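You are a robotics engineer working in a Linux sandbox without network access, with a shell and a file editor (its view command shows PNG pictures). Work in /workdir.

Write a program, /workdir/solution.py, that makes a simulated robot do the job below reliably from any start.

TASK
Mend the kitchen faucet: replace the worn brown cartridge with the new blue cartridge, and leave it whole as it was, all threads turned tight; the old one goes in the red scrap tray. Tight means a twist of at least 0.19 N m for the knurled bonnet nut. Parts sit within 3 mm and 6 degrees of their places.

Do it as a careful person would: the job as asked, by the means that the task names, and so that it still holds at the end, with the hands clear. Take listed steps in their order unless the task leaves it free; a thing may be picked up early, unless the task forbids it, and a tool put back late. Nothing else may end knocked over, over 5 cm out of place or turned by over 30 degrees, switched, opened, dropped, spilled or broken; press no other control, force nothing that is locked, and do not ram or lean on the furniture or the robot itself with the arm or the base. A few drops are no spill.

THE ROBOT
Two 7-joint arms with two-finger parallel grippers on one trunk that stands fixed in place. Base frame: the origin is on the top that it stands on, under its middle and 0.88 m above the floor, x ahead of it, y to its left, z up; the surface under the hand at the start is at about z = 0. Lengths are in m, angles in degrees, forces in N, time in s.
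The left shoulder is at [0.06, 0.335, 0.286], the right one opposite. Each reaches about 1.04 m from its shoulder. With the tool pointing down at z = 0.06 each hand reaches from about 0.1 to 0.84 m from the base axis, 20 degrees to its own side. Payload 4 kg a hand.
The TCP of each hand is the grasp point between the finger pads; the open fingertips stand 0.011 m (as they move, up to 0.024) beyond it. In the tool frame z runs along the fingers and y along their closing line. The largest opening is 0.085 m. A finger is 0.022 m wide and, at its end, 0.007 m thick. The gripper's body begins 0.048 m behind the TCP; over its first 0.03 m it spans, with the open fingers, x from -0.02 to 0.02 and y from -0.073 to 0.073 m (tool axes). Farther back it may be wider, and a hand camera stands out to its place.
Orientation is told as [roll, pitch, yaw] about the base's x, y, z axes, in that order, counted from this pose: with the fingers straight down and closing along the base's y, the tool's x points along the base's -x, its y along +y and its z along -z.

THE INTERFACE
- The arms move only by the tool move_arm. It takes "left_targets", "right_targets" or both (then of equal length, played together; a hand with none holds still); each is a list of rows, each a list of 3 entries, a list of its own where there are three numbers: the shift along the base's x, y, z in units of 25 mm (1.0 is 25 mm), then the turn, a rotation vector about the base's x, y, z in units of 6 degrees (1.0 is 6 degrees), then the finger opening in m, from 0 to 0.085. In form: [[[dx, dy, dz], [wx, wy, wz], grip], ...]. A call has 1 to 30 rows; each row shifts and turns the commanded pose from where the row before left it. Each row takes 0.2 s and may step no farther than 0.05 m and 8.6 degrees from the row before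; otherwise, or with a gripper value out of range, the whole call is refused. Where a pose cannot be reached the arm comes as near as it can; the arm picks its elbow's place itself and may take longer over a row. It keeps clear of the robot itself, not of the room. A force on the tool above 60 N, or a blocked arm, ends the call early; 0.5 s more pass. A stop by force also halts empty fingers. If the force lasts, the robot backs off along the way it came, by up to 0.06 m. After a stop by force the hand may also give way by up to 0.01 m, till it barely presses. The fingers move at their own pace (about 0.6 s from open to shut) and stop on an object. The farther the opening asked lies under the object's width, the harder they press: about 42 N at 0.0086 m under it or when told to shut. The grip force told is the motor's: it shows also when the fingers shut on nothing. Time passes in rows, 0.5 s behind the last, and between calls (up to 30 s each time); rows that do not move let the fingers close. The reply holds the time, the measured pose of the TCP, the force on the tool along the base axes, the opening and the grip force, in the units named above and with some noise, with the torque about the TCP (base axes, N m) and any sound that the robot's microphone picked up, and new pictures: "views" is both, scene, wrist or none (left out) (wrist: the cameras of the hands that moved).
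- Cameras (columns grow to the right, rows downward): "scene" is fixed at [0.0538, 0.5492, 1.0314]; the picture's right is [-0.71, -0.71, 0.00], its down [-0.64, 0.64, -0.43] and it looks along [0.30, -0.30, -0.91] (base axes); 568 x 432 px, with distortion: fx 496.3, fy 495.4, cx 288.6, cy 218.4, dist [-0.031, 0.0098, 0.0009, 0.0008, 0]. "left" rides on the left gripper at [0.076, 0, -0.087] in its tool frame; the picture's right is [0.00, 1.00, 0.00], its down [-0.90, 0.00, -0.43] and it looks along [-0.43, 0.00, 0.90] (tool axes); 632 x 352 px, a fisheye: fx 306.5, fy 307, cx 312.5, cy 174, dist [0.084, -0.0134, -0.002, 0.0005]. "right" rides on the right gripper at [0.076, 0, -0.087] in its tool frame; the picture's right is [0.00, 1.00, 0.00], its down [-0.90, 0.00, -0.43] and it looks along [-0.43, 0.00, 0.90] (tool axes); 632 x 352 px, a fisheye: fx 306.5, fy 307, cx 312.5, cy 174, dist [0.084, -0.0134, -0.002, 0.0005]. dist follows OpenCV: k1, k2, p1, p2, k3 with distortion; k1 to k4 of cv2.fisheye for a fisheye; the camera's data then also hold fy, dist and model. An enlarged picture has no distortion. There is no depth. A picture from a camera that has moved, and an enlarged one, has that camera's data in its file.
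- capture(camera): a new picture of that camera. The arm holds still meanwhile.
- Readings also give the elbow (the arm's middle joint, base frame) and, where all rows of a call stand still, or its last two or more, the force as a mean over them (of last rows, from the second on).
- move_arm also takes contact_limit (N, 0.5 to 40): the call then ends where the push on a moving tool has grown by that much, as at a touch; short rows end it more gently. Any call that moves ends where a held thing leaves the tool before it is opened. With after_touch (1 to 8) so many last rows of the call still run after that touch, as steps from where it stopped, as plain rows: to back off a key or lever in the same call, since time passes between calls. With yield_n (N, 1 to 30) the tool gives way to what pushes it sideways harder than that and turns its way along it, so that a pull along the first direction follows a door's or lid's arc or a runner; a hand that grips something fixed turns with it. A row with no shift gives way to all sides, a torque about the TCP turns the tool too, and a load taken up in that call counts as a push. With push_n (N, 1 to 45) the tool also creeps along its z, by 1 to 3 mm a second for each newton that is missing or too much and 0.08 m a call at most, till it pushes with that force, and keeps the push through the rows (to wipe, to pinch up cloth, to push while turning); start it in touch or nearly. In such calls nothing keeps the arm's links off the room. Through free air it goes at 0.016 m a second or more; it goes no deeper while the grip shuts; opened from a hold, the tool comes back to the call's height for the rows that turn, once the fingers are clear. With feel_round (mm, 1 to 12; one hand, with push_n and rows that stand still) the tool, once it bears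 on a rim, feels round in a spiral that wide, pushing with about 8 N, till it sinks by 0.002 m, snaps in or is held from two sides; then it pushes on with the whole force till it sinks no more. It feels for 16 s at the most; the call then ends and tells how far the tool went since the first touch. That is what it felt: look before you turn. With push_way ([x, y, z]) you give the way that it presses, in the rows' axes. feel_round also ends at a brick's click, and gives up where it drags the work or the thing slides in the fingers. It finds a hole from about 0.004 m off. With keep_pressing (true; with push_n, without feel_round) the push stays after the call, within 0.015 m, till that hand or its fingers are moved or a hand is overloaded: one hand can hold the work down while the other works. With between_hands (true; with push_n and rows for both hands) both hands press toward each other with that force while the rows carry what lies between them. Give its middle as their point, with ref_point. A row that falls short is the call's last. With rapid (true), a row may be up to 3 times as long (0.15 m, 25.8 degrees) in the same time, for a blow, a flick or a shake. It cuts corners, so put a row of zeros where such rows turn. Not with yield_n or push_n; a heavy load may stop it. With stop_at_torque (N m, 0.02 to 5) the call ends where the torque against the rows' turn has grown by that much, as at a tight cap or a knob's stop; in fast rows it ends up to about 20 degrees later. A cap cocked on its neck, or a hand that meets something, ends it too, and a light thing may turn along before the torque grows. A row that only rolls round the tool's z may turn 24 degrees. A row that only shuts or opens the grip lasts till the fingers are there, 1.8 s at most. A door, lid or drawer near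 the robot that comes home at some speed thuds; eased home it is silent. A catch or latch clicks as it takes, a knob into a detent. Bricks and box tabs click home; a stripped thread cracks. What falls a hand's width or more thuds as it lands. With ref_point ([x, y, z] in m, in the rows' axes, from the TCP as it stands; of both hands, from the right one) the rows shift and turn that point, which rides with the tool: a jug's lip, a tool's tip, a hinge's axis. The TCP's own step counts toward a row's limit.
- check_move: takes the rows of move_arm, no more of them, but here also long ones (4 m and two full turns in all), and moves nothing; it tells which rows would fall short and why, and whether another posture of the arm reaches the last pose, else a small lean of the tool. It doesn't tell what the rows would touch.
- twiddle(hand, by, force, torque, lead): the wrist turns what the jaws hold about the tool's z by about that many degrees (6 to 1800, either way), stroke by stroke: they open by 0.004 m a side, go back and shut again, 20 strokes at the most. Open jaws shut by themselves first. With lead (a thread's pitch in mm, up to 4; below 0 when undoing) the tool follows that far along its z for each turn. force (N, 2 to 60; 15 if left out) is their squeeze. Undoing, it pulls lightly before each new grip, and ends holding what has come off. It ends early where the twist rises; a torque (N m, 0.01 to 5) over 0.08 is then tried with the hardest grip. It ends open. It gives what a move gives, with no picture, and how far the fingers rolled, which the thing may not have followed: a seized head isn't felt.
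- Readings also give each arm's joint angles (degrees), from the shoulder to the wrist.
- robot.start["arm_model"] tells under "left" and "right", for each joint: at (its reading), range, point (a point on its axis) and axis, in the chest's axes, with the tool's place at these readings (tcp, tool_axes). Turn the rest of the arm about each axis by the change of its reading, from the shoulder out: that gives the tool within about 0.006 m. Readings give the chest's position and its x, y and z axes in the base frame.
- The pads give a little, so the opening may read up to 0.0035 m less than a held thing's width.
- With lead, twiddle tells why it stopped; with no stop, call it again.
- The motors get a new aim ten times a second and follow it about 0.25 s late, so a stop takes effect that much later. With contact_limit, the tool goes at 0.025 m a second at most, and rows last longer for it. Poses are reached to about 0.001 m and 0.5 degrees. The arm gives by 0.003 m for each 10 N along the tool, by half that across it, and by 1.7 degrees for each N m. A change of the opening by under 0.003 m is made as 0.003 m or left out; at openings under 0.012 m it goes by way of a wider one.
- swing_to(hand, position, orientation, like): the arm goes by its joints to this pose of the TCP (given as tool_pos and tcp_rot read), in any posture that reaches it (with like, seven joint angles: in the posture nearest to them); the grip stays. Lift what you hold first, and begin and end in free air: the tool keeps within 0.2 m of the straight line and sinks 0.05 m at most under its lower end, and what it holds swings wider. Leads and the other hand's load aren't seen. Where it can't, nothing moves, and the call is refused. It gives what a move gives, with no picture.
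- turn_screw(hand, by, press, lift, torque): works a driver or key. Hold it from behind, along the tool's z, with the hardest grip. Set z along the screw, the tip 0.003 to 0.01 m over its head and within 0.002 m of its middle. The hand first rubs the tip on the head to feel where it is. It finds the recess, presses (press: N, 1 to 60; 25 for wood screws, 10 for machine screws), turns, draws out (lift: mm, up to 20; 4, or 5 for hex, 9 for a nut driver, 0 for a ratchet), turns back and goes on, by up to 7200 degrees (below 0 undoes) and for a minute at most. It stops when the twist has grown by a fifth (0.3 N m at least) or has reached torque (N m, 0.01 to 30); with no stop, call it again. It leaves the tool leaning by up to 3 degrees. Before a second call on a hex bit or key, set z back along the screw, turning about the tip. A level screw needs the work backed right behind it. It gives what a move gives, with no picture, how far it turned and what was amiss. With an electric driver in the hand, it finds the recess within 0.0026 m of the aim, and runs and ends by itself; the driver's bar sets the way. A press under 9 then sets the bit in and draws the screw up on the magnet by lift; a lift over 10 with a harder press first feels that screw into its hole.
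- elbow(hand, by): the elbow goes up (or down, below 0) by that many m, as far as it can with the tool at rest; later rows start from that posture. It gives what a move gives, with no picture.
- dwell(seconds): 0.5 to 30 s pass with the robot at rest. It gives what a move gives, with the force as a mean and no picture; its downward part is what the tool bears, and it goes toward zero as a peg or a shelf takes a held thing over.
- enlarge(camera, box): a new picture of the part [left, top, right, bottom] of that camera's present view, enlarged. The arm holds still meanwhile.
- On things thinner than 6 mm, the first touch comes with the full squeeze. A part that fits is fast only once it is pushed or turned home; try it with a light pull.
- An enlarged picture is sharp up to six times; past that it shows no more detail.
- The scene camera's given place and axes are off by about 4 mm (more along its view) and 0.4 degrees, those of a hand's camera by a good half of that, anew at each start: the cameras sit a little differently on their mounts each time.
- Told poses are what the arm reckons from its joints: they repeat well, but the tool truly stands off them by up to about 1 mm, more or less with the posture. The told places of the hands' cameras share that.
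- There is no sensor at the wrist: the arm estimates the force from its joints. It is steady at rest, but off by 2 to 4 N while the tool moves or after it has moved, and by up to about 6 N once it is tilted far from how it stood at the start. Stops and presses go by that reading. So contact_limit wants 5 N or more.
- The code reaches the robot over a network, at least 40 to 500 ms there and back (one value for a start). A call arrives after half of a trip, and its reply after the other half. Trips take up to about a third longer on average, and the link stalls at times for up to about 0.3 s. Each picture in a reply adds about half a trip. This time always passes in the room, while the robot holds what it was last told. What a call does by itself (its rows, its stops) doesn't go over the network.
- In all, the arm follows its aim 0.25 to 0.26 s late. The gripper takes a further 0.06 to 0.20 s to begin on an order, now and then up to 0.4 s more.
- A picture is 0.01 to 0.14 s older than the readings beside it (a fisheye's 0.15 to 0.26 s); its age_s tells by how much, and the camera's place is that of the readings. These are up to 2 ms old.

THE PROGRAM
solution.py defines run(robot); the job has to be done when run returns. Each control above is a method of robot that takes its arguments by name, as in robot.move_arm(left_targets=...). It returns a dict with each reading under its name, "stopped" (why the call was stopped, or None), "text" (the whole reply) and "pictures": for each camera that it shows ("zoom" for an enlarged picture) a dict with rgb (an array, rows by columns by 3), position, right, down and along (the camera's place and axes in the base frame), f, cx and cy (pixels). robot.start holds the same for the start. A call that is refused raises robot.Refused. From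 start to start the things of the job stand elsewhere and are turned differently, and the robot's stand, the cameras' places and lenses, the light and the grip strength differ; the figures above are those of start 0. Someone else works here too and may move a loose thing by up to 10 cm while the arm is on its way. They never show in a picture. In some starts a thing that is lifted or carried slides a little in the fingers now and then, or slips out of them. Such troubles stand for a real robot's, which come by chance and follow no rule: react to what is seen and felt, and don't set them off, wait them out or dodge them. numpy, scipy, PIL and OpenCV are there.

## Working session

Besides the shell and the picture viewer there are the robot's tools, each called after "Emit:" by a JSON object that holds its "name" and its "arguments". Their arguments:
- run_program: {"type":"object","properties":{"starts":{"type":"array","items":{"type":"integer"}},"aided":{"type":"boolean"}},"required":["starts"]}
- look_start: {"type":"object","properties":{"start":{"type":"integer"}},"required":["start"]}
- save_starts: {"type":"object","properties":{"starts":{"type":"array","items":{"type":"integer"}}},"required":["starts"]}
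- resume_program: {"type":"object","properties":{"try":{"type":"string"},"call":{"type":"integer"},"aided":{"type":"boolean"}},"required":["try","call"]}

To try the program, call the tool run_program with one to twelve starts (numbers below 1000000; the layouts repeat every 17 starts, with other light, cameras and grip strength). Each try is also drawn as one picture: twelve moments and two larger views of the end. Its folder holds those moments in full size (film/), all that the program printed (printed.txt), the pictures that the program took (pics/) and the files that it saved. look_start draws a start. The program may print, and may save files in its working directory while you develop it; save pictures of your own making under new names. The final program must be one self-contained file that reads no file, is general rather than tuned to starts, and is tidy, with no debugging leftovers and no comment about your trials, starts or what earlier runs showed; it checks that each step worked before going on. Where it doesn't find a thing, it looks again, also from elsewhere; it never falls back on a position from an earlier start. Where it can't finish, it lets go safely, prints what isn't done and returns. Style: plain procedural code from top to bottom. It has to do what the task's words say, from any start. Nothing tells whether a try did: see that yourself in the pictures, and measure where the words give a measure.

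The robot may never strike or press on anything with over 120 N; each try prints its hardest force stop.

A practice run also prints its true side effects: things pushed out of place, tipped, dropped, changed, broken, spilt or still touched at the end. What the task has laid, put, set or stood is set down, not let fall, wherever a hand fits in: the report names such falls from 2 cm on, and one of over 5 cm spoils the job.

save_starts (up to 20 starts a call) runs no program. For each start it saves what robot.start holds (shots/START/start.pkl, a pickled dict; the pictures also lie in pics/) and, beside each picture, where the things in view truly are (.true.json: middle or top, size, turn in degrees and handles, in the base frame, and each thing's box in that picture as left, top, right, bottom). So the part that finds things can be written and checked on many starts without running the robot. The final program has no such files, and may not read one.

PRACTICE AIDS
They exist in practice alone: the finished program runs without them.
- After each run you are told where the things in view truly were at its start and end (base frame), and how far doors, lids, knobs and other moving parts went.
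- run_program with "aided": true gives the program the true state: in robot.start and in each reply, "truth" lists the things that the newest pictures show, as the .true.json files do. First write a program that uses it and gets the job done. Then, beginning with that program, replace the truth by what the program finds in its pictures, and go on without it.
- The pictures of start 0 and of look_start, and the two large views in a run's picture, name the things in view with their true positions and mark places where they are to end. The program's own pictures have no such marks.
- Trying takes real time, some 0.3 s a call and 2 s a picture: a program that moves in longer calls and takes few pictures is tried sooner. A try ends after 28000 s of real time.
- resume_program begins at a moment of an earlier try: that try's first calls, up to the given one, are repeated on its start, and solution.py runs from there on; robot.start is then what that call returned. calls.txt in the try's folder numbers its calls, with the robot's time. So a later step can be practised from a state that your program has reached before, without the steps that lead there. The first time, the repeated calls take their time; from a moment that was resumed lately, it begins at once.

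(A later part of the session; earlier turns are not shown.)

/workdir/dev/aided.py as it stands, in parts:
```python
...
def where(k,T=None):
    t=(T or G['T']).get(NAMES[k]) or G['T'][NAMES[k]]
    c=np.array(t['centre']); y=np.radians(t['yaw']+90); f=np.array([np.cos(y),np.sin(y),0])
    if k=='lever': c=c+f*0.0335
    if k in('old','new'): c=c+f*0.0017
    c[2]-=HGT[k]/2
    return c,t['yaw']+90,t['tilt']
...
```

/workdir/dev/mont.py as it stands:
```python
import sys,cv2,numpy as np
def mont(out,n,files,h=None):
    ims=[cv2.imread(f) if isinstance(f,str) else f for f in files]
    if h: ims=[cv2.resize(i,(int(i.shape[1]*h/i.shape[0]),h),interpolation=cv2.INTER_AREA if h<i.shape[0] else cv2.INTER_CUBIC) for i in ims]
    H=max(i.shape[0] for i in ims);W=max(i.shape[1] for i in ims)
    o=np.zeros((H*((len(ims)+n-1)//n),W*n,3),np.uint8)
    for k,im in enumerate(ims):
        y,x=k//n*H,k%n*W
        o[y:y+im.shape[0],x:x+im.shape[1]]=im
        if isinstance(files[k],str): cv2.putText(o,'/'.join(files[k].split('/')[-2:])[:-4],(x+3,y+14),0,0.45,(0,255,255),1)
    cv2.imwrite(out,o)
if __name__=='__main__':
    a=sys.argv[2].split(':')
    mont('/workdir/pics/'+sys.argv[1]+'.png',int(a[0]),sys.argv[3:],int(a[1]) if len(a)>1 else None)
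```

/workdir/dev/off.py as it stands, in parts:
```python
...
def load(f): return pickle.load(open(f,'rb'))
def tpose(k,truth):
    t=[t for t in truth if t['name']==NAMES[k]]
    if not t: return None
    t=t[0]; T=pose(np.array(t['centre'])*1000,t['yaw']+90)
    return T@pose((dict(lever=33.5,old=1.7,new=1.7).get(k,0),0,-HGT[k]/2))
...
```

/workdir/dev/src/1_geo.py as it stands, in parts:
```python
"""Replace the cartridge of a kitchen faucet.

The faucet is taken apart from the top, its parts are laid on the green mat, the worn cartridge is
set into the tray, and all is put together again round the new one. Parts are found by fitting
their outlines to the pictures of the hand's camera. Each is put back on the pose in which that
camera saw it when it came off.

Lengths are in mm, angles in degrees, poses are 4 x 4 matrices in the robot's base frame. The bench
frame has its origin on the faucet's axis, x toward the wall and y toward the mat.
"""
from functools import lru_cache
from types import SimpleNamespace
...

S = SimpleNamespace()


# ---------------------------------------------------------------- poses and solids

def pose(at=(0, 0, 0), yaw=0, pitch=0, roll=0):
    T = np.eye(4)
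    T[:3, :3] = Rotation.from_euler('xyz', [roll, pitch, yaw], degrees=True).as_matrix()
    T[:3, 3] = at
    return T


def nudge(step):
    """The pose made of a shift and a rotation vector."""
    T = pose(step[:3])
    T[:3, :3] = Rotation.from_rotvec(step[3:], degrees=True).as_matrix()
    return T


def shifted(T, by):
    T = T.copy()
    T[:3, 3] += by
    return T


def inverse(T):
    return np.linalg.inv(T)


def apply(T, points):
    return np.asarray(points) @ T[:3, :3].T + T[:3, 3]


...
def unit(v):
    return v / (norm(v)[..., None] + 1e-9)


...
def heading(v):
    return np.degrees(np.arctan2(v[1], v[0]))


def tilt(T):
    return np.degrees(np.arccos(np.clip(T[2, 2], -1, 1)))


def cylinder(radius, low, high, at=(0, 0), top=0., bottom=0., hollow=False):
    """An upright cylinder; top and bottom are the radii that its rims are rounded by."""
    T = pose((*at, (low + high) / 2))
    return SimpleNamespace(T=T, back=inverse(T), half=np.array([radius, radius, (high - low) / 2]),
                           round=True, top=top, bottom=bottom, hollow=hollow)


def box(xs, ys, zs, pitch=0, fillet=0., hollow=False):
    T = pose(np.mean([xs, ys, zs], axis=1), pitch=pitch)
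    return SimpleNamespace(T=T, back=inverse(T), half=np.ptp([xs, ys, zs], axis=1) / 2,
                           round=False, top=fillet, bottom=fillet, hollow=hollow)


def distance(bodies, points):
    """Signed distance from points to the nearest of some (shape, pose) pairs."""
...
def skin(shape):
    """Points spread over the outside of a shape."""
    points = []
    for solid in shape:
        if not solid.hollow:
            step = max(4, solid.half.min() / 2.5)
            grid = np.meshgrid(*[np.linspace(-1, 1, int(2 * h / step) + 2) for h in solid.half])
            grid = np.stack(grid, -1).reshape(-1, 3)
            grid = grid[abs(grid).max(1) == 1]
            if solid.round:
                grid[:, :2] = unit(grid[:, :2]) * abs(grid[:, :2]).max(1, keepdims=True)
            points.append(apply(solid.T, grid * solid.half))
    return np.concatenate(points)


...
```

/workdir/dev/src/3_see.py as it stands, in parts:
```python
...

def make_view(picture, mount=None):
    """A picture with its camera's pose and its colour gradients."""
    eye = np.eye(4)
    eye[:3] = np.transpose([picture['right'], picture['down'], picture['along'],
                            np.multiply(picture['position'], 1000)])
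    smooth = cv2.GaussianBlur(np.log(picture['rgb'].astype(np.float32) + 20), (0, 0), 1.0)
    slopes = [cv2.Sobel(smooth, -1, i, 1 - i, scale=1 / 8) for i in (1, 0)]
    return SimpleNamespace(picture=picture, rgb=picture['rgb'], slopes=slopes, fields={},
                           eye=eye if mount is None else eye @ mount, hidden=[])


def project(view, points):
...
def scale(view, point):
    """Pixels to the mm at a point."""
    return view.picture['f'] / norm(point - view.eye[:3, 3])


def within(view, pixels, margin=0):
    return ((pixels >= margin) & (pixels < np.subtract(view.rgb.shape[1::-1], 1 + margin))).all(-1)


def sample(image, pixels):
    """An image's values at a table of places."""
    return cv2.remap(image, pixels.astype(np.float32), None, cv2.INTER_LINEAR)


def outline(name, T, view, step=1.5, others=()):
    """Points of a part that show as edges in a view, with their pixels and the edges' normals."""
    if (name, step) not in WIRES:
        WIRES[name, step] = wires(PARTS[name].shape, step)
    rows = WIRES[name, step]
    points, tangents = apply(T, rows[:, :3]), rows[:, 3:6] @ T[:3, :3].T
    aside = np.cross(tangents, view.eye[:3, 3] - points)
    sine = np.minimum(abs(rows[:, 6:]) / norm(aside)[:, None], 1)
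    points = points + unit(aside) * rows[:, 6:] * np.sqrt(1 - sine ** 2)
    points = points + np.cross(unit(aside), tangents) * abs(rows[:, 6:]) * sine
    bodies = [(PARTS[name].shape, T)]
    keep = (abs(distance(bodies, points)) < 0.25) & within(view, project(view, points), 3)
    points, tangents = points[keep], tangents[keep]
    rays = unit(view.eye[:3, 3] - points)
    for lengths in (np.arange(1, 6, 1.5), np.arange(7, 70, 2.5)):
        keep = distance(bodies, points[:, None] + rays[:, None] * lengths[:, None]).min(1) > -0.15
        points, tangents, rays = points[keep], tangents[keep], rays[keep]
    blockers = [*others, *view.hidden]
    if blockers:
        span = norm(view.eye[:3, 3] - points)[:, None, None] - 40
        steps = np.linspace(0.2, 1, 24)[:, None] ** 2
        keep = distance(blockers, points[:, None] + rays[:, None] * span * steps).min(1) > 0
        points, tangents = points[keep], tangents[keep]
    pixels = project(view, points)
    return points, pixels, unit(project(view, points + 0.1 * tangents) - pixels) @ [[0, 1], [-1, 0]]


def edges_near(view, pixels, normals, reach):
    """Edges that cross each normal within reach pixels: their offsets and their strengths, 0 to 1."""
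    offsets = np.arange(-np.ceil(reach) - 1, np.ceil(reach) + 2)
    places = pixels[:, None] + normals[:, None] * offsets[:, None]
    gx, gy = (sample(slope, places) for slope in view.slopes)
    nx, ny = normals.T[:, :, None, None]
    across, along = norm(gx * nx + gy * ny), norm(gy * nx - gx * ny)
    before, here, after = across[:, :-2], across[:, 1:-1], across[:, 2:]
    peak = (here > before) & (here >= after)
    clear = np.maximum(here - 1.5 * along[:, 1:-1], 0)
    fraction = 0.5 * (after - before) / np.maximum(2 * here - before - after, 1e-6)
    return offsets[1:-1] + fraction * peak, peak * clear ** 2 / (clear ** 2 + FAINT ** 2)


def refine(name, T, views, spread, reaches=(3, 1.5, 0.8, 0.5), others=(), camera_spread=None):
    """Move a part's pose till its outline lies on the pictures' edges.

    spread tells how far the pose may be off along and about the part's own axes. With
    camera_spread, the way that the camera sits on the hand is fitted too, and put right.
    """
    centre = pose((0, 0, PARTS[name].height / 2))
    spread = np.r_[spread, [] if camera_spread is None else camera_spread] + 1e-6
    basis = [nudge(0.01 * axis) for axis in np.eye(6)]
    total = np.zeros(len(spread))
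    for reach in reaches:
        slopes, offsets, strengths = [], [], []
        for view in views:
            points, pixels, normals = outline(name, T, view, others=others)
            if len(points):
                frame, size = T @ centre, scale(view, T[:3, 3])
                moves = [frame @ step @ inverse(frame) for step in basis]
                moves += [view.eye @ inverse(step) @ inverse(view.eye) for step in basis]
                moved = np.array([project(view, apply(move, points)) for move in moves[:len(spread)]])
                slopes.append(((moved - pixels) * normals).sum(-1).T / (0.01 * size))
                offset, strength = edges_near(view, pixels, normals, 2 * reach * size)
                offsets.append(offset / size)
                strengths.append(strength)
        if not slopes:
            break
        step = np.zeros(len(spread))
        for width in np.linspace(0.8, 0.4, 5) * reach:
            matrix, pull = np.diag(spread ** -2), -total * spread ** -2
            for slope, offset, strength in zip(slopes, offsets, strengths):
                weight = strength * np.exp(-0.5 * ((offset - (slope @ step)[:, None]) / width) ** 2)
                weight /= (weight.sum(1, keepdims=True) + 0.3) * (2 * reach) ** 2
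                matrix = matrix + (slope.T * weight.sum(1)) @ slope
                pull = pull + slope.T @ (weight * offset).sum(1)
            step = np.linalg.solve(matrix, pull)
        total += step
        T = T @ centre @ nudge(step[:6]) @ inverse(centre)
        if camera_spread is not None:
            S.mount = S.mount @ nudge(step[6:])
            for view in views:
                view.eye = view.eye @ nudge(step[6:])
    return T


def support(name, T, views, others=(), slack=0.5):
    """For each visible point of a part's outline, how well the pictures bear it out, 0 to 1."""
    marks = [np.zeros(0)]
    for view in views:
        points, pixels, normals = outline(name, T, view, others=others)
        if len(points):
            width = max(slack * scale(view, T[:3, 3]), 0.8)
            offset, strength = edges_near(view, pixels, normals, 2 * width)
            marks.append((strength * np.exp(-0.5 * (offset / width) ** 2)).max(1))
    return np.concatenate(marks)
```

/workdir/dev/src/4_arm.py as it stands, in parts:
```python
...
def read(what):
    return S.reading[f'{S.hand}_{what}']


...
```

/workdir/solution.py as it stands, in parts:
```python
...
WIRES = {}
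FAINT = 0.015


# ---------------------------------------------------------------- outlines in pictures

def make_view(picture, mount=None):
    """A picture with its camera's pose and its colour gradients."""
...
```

```bash
cd /workdir/dev/src; python3 - <<'E'
s=open('1_geo.py').read()
a=s.index('"""'); b=s.index('from functools')
s='''"""Replace the cartridge of a kitchen faucet.

The faucet is taken apart from the top, its parts are laid on the green mat, the worn cartridge is
set into the tray, and all is put together again round the new one. Parts are found by fitting
their outlines to the pictures of the hand's camera. One that has been moved or has slipped is
looked for, stood upright again and taken anew.

Lengths are in mm, angles in degrees, poses are 4 x 4 matrices in the robot's base frame. The bench
frame has its origin on the faucet's axis, x toward the wall and y toward the mat.
"""
'''+s[b:]
s=s.replace('''S = SimpleNamespace()
''','''S = SimpleNamespace()
UP = np.array([0., 0., 1.])


class Mishap(Exception):
    """A step went wrong and may be tried anew."""


class Stuck(Exception):
    """The job cannot go on."""
''')
s=s.replace('''def cylinder(radius''','''def angle_between(a, b):
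    return np.degrees(np.arccos(np.clip(unit(a) @ unit(b), -1, 1)))


def swing(a, b):
    """The least turn that takes direction a to b, as a rotation vector."""
    return unit(np.cross(a, b) + [1e-7, 0, 0]) * angle_between(a, b)


def turned(by):
    return nudge([0, 0, 0, *by])


def lattice(xs, ys, zs=0):
    return np.stack(np.meshgrid(xs, ys, zs, indexing='ij'), -1).astype(float)


def cylinder(radius''')
s=s.replace('''    return np.degrees(np.arccos(np.clip(T[2, 2], -1, 1)))
''','''    return angle_between(T[:3, 2], UP)
''')
s=s.replace('''            grid = np.meshgrid(*[np.linspace(-1, 1, int(2 * h / step) + 2) for h in solid.half])
            grid = np.stack(grid, -1).reshape(-1, 3)
''','''            grid = lattice(*[np.linspace(-1, 1, int(2 * h / step) + 2) for h in solid.half]).reshape(-1, 3)
''')
open('1_geo.py','w').write(s)
E
cat > 2_shapes.py <<'E'
# ---------------------------------------------------------------- what the things look like

def part(title, shape, seat, aside, bands, rests, flats=(), keyed=False):
    """A loose part, in a frame at the middle of its underside.

    `seat` is the height of that frame on the faucet, `aside` its place on the mat. It can be gripped
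    across `bands` (width, height), of which the first is the one to fit it by, and by `flats` (width,
    a frame whose y is the closing line). `rests` are those of its directions that may point up when
    it is not upright. A `keyed` part fits one way round only.
    """
    points = skin(shape)
    points = points[distance([(shape, np.eye(4))], points) < 2]
    return SimpleNamespace(title=title, shape=shape, skin=points, middle=UP * points[:, 2].mean(), seat=seat,
                           aside=aside, bands=bands, rests=np.array(rests), flats=flats, keyed=keyed,
                           wires={step: wires(shape, step) for step in (1.5, 4)})


CARTRIDGE = [cylinder(17.5, 0, 11.4), cylinder(17.5, 11.4, 38.6), cylinder(16.7, 30, 39.5), cylinder(12, 39.5, 54),
             cylinder(10.5, 50, 55.5), box((-5.1, 5.1), (-5.1, 5.1), (55.5, 74)),
             box((-3.8, 3.8), (-3.8, 3.8), (70, 76)), box((-20.8, -17.3), (-3.1, 3.1), (10.2, 35.4))]
LEVER = [cylinder(19, 0, 25.4, top=3.6), box((-85.2, -16), (-7.5, 7.5), (22, 29.2), pitch=8.2, fillet=1.6),
         cylinder(2.9, 28.3, 28.4, at=(4, 5)), cylinder(2.9, 28.3, 28.4, at=(4, -5)),
         box((-5.2, 5.2), (-5.2, 5.2), (0, 17), hollow=True)]
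DOME = [cylinder(28, 0, 49.3, top=8.5), cylinder(25.8, 0, 45.8, top=6, hollow=True),
        cylinder(13.4, 45.8, 49.3, hollow=True)]
NUT = [cylinder(25, 0, 41.2), cylinder(24.3, 30, 42), cylinder(22.2, 0, 37.6, hollow=True),
       cylinder(13.4, 37.6, 42, hollow=True)]
RING = [cylinder(18.3, 0, 8), cylinder(13.4, 0, 8, hollow=True)]
LEVER_ARM = pose((-42, 0, 24.4), pitch=8.2)
LYING, HEAD_DOWN = (-1, 0, 0), (0, 0, -1)
PARTS = {
    'lever': part('lever', LEVER, 138, (40, 295), [(38, 12), (38, 7), (38, 3)],
                  [(0.14, 1, 0), (0.14, -1, 0), (-0.1, 0, -1)],
                  [(7.2, LEVER_ARM @ pose(roll=90)), (15, LEVER_ARM)], keyed=True),
    'dome': part('dome cover', DOME, 87, (40, 195), [(56, 24), (56, 32), (56, 16)], [LYING, HEAD_DOWN]),
    'nut': part('bonnet nut', NUT, 90, (-65, 195), [(50, 21), (50, 30), (50, 12)], [LYING, HEAD_DOWN]),
    'ring': part('pressure ring', RING, 119, (-95, 285), [(36.6, 9.5), (36.6, 4)], [LYING]),
    **{name: part(title, CARTRIDGE, 79, (-20, 245), [(24, 50), (35, 28), (35, 18)],
                  [LYING, (-1, 0, -0.33)], keyed=True)
       for name, title in (('old', 'worn cartridge'), ('new', 'new cartridge'))},
}
PITCH = 1.5

# What stands still, in the bench frame.
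MAT = box((-130, 110), (130, 350), (0, 17))
FLOORS = [box((-500, 700), (-1200, 1200), (-200, 0)),               # bench top
          box((-140, 120), (-360, 360), (-50, 15)), MAT,            # job board
          box((-122, 62), (-112, 112), (0, 29)),                    # cleats
          box((-110, 50), (-100, 100), (0, 45)),                    # stone slab
          box((-143, -33), (377, 637), (-50, 16)),                  # panels beyond the board's ends
          box((-145, 63), (-655, -370), (-50, 19))]
FAUCET = [cylinder(33, 45, 50), cylinder(28, 45, 87), cylinder(21.5, 87, 101),
          box((-138, -22), (-11, 11), (58, 84), pitch=10), cylinder(11, 62, 85, at=(-127, 0))]
AROUND = [box((-61, -9), (-198, -146), (15, 24)),                   # jig
          box((240, 260), (-190, 240), (-40, 300), pitch=36),       # leaflet
          box((140, 500), (-700, -270), (0, 145)),                  # tools behind the board
          box((5, 500), (540, 800), (0, 60)),                       # batteries
          box((165, 500), (-900, 900), (335, 365)),                 # shelf
          box((185, 500), (-900, 900), (365, 470))]                 # things on the shelf
TRAY = [box((-70, 70), (-55, 55), (0, 43)), box((-64, 64), (-49, 49), (19, 90), hollow=True)]
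TRAY_FLOOR, TRAY_PLACE = 19, (-10, -290)

# The robot, in the base frame.
SHOULDERS = {'left': np.array([60, 335, 286]), 'right': np.array([60, -335, 286])}
ROBOT = [cylinder(50, 0, 340, at=at[:2]) for at in SHOULDERS.values()] + [box((-400, 10), (-900, 900), (0, 900))]
UPPER_ARM, FOREARM, WRIST = 420.8, 314.4, 309.5


def reach(width):
    """How far the fingers' ends stand beyond the TCP."""
    return np.sqrt(57.15 ** 2 - (width / 2 - 5.1) ** 2) - 32.2


@lru_cache(None)
def gripper(width):
    """The shape of the fingers at an opening, and points on the whole hand and wrist."""
    half, end = width / 2, -reach(width)
    shape = [box((-20, 20), (-half - 31, half + 31), (end + 40, 80))]
    for side in (1, -1):
        shape += [box((-11, 11), (side * half, side * (half + 7.5)), (end, end + 40)),
                  box((-12, 12), (side * (half + 7.5), side * (half + 17)), (end + 15, end + 40))]
    behind = [cylinder(42, 70, 145), cylinder(50, 145, 365), box((60, 100), (-21, 21), (77, 117), pitch=25.5),
              box((30, 84), (-48, 48), (142, 175))]
    return SimpleNamespace(shape=shape, skin=skin(shape + behind))


def floor_under(points):
    """The height of the surface under some points."""
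    local, height = apply(inverse(S.bench), points), 0
    for solid in FLOORS:
        over = (abs(local - solid.T[:3, 3]) < solid.half)[..., :2].all(-1)
        height = np.maximum(height, over * (solid.T[2, 3] + solid.half[2]))
    return np.where(in_tray(points), TRAY_FLOOR, height)


def in_tray(points):
    return (abs(apply(inverse(S.tray), points)) < TRAY[1].half)[..., :2].all(-1)


def other_parts(name=None):
    return [(PARTS[other].shape, T) for other, T in S.where.items() if other != name and T is not None]


def things(but=None):
    """What may hide a part or stand in the hand's way on the board."""
    return [(FAUCET, S.bench), (TRAY, S.tray), *other_parts(but)]


def room(but=None):
    return [(FLOORS + AROUND, S.bench), (ROBOT, np.eye(4)), *things(but)]


def seat(name):
    return S.bench @ pose(UP * PARTS[name].seat)


def centre(name, T):
    return apply(T, PARTS[name].middle)


def lowest(name, T):
    return apply(T, PARTS[name].skin)[:, 2].min()


E
python3 - <<'E'
s=open('3_see.py').read()
s=s.replace('''def make_view(picture, mount=None):
    """A picture with its camera's pose and its colour gradients."""
''','''FAINT = 0.015


def make_view(picture, mount=np.eye(4), hidden=()):
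    """A picture with its camera's pose and its colour gradients; `hidden` are bodies that block it."""
''')
s=s.replace('''    smooth = cv2.GaussianBlur(np.log(picture['rgb'].astype(np.float32) + 20), (0, 0), 1.0)
    slopes = [cv2.Sobel(smooth, -1, i, 1 - i, scale=1 / 8) for i in (1, 0)]
    return SimpleNamespace(picture=picture, rgb=picture['rgb'], slopes=slopes, fields={},
                           eye=eye if mount is None else eye @ mount, hidden=[])
''','''    shades = cv2.GaussianBlur(np.log(picture['rgb'].astype(np.float32) + 20), (0, 0), 1.0)
    slopes = [cv2.Sobel(shades, -1, i, 1 - i, scale=1 / 8) for i in (1, 0)]
    return SimpleNamespace(picture=picture, shades=shades, slopes=slopes, eye=eye @ mount, hidden=hidden)
''')
s=s.replace("np.subtract(view.rgb.shape[1::-1], 1 + margin)","np.subtract(view.picture['rgb'].shape[1::-1], 1 + margin)")
s=s.replace('''    if (name, step) not in WIRES:
        WIRES[name, step] = wires(PARTS[name].shape, step)
    rows = WIRES[name, step]
''','''    rows = PARTS[name].wires[step]
''')
s=s.replace('''def refine(name, T, views, spread, reaches=(3, 1.5, 0.8, 0.5), others=(), camera_spread=None):''','''def refine(name, T, views, spread, others=(), axes=np.eye(4), camera_spread=()):''')
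s=s.replace('''    spread tells how far the pose may be off along and about the part's own axes. With
    camera_spread, the way that the camera sits on the hand is fitted too, and put right.
    """
    centre = pose((0, 0, PARTS[name].height / 2))
    spread = np.r_[spread, [] if camera_spread is None else camera_spread] + 1e-6
''','''    `spread` tells how far the pose may be off along and about the `axes`. With `camera_spread`,
    the way that the camera sits on the hand is fitted too, and put right.
    """
    spread = np.r_[spread, camera_spread] + 1e-6
''')
s=s.replace('''    for reach in reaches:
        slopes, offsets, strengths = [], [], []
''','''    for span in (3, 1.5, 0.8, 0.5):
        frame = shifted(axes, centre(name, T) - axes[:3, 3])
        slopes, offsets, strengths = [], [], []
''')
s=s.replace("frame, size = T @ centre, scale(view, T[:3, 3])","size = scale(view, T[:3, 3])")
s=s.replace("2 * reach * size","2 * span * size").replace("5) * reach:","5) * span:").replace("(2 * reach) ** 2","(2 * span) ** 2")
s=s.replace('''        T = T @ centre @ nudge(step[:6]) @ inverse(centre)
        if camera_spread is not None:''','''        T = frame @ nudge(step[:6]) @ inverse(frame) @ T
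        if len(camera_spread):''')
s=s.replace('''def edges_near(view, pixels, normals, reach):
    """Edges that cross each normal within reach pixels: their offsets and their strengths, 0 to 1."""
    offsets = np.arange(-np.ceil(reach) - 1, np.ceil(reach) + 2)''','''def edges_near(view, pixels, normals, span):
    """Edges that cross each normal within `span` pixels: their offsets and their strengths, 0 to 1."""
    offsets = np.arange(-np.ceil(span) - 1, np.ceil(span) + 2)''')
a=s.index('def support(')
s=s[:a]+'''def support(name, T, views, others=()):
    """How well the pictures bear out the visible outline of a part, 0 to 1."""
    total, count = 0, 20
    for view in views:
        points, pixels, normals = outline(name, T, view, others=others)
        if len(points):
            width = max(0.5 * scale(view, T[:3, 3]), 0.8)
            offset, strength = edges_near(view, pixels, normals, 2 * width)
            total += (strength * np.exp(-0.5 * (offset / width) ** 2)).max(1).sum()
            count += len(points)
    return total / count


def slide(name, guesses, shifts, views, others=()):
    """Each guessed pose, moved by that one of the shifts with which it roughly matches best; the best first."""
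    fields = []
    for view in views:
        gx, gy = view.slopes
        xx, yy, xy = (gx * gx).sum(-1), (gy * gy).sum(-1), (gx * gy).sum(-1)
        directions = np.dstack([xx - yy, 2 * xy]) / (xx + yy + FAINT ** 2)[..., None]
        fields.append(cv2.GaussianBlur(directions, (0, 0), 1.8 * scale(view, guesses[0][:3, 3])))
    ranked = []
    for T in guesses:
        total, count = np.zeros(len(shifts)), 30
        for view, field in zip(views, fields):
            points, _, normals = outline(name, T, view, 4, others)
            if len(points):
                nx, ny = normals.T
                found = sample(field, project(view, points + shifts[:, None]))
                total += (found * np.transpose([nx * nx - ny * ny, 2 * nx * ny])).sum((1, 2))
                count += len(points)
        ranked.append((total.max() / count, shifted(T, shifts[total.argmax()])))
    return [T for _, T in sorted(ranked, key=lambda entry: -entry[0])]


# ---------------------------------------------------------------- colours in pictures

def tint(view, colour):
    """Where a picture is red, green or blue, 0 to 1."""
    red, green, blue = np.moveaxis(view.shades, -1, 0)
    lead = {'red': red - green - 0.55, 'green': np.minimum(green - red, green - blue - 0.03), 'blue': blue - red - 0.1}
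    return np.clip(lead[colour] / 0.1, 0, 1)


def spread_over(points, views, images):
    """What each view's image holds at a table of points."""
    return np.array([sample(image, project(view, points)) for view, image in zip(views, images)])


def patch(views, colour, frame, grid, half):
    """At each point of a 4 mm grid: how well a rectangle of that colour, with no more of it round, fits there."""
    plan = spread_over(apply(frame, grid), views, [tint(view, colour) for view in views]).max(0)
    sizes = [tuple(int(h / 4 + rim) * 2 + 1 for h in half[1::-1]) for rim in (0, 4)]
    inner, outer = (cv2.boxFilter(plan, -1, size, normalize=False) for size in sizes)
    return (2 * inner - outer) / np.prod(sizes[0])


def best_place(frames, grid, score):
    """The best score over a grid in each of some frames, and the pose at which it is reached."""
    best = -np.inf, None
    for frame in frames:
        scores = score(frame)
        if scores.max() > best[0]:
            best = scores.max(), frame @ pose(grid.reshape(-1, 3)[scores.argmax()])
    return best


def spot_bench(views):
    """The bench frame by the green mat and the red tray, and how well they show, 0 to 1."""
    grid = lattice(np.arange(-100, 900, 4), np.arange(-1000, 1000, 4))[:, :, 0]

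    def score(frame):
        return (0.7 * patch(views, 'green', frame, grid + [*MAT.T[:2, 3], 17], MAT.half)
                + 0.3 * patch(views, 'red', frame, grid + [*TRAY_PLACE, 33], TRAY[0].half))

    rough = best_place([pose(yaw=yaw) for yaw in range(-40, 41, 5)], grid, score)[1]
    return best_place([pose(yaw=heading(rough[:, 0]) + yaw) for yaw in range(-4, 5)], grid, score)


def spot_tray(views):
    """The tray's frame, and how well it shows, 0 to 1."""
    grid = lattice(np.arange(-260, 260, 4), np.arange(-260, 260, 4))[:, :, 0]
    return best_place([S.tray @ pose(yaw=yaw) for yaw in range(-90, 90, 5)], grid,
                      lambda frame: patch(views, 'red', frame, grid + UP * 40, TRAY[0].half))


'''
open('3_see.py','w').write(s)
E
cd /workdir; sed -i 's/view.rgb/view.picture["rgb"]/g' dev/off.py
cat > dev/t7.py <<'E'
exec(open('/workdir/dev/off.py').read())
import json
for i in range(17):
    s=load(f'/workdir/shots/{i}/start.pkl'); th={}
    for f in glob.glob(f'/workdir/shots/{i}/pics/*.true.json'):
        for t in json.load(open(f))['things']: th[t['name']]=t
    T=tpose('dome',th.values()); T[2,3]=0
    t0=time.time(); vs=[make_view(p) for p in s['pictures'].values()]
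    q,B=spot_bench(vs); D=inverse(T)@B
    q1,B1=spot_bench([make_view(s['pictures']['scene'])]); D1=inverse(T)@B1
    S.tray=B@pose((*TRAY_PLACE,0)); qt,Tr=spot_tray(vs); Tr=inverse(T)@Tr
    print(i,'%.2f'%q,D[:2,3],'%.1f'%heading(D[:,0]),'| scene %.2f'%q1,D1[:2,3],'%.1f'%heading(D1[:,0]),'| tray %.2f'%qt,Tr[:2,3],'%.0f'%heading(Tr[:,0]),'%.1fs'%(time.time()-t0))
E
python3 dev/t7.py
```

```text
0 0.80 [-2.74 -2.49] 0.0 | scene 0.77 [-2.74  1.51] 0.0 | tray 0.77 [ -12.74 -296.49] 0 2.8s
1 0.87 [1.9  1.45] -0.0 | scene 0.91 [1.9  5.45] -0.0 | tray 0.79 [ -28.1  -288.55] -90 2.1s
2 0.74 [-0.56 -4.05] 1.0 | scene 0.42 [ -0.36 -16.05] 1.0 | tray 0.82 [  10.29 -281.9 ] -89 2.2s
3 0.82 [15.15 -2.42] 0.0 | scene 0.76 [14.77  4.04] -1.0 | tray 0.78 [ -30.85 -292.42] -90 2.3s
4 0.82 [ 5.64 -8.09] -1.0 | scene 0.46 [-2.05 -2.05] -0.0 | tray 0.79 [   6.93 -278.15] -91 2.2s
5 0.61 [-3.5  -8.79] 0.0 | scene 0.57 [12.49 -6.58] 1.0 | tray 0.77 [  14.05 -292.37] -85 2.2s
6 0.67 [-3.42  1.29] 1.0 | scene 0.48 [ -0.74 -24.58] 2.0 | tray 0.80 [ -36.42 -285.33] -89 2.1s
7 0.63 [-4.21 -5.59] 0.0 | scene 0.59 [-14.53  -8.97] 1.0 | tray 0.79 [   5.79 -287.59] -90 2.1s
8 0.84 [-0.86 -5.01] -1.0 | scene 0.82 [ 7.21 -1.15] -1.0 | tray 0.82 [ -35.71 -282.44] -91 2.1s
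9 0.83 [ 0.26 -8.83] -1.0 | scene 0.36 [-1.62  1.9 ] 2.0 | tray 0.77 [ -38.51 -282.2 ] -91 2.1s
10 0.89 [-0.26 -0.79] -1.0 | scene 0.37 [10.35  0.89] -2.0 | tray 0.78 [ -11.39 -294.65] -1 2.1s
11 0.81 [ 1.26 -5.73] -0.0 | scene 0.50 [  4.8 -11.9] -1.0 | tray 0.83 [ -32.74 -287.73] -90 2.2s
12 0.81 [ -3.35 -17.92] 0.0 | scene 0.71 [ -1.33 -23.56] -1.0 | tray 0.75 [  10.65 -295.92] -90 2.3s
13 0.88 [1.91 1.33] 0.0 | scene 0.75 [7.51 7.46] 1.0 | tray 0.81 [ -12.09 -292.67] 0 2.2s
14 0.84 [-0.72 -1.25] 0.0 | scene 0.63 [11.28 10.75] 0.0 | tray 0.80 [ -30.72 -287.25] -90 2.1s
15 0.65 [ 5.44 -3.17] 2.0 | scene 0.52 [21.63 -0.31] -1.0 | tray 0.78 [  17.14 -280.93] -88 2.4s
16 0.85 [-2.91 -7.82] 1.0 | scene 0.77 [4.6  2.63] -0.0 | tray 0.82 [  -7.92 -293.95] 1 2.5s
```

```bash
cd /workdir; cat > dev/t8.py <<'E'
exec(open('/workdir/dev/off.py').read())
S.bench=pose((362.4,348.8,0),-7); S.tray=S.bench@pose((*TRAY_PLACE,0))
ims=[]
for f in ('036','040'):
    d=load(f'/workdir/runs/010_start2/{f}_wide.pkl'); v=make_view(d['pic'])
    print([t for t in d['truth'] if 'tray' in t['name']])
    for z in (43,):
        g=apply(S.tray,lattice(np.arange(120,-120,-.5),np.arange(120,-120,-.5),z)[:,:,0])
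        im=sample(v.picture['rgb'],project(v,g))[:,:,::-1].copy(); cv2.rectangle(im,(240-110,240-140),(240+110,240+140),(0,255,0),1); ims.append(im)
        ims.append(cv2.cvtColor((255*sample(tint(v,'red'),project(v,g))).astype(np.uint8),8))
mont('/workdir/pics/a.png',4,ims)
E
python3 dev/t8.py
```

```text
[{'name': 'red scrap tray', 'top': [0.319, 0.061, 0.019], 'size': [0.096, 0.126], 'yaw': -97.0}, {'name': 'red scrap tray', 'centre': [0.319, 0.061, 0.029], 'size': [0.11, 0.14, 0.028], 'yaw': -97.0, 'tilt': 0, 'foot_top_z': [0.015, 0.043]}]
[{'name': 'red scrap tray', 'top': [0.319, 0.061, 0.019], 'size': [0.096, 0.126], 'yaw': -97.0}, {'name': 'red scrap tray', 'centre': [0.319, 0.061, 0.029], 'size': [0.11, 0.14, 0.028], 'yaw': -97.0, 'tilt': 0, 'foot_top_z': [0.015, 0.043]}]
```

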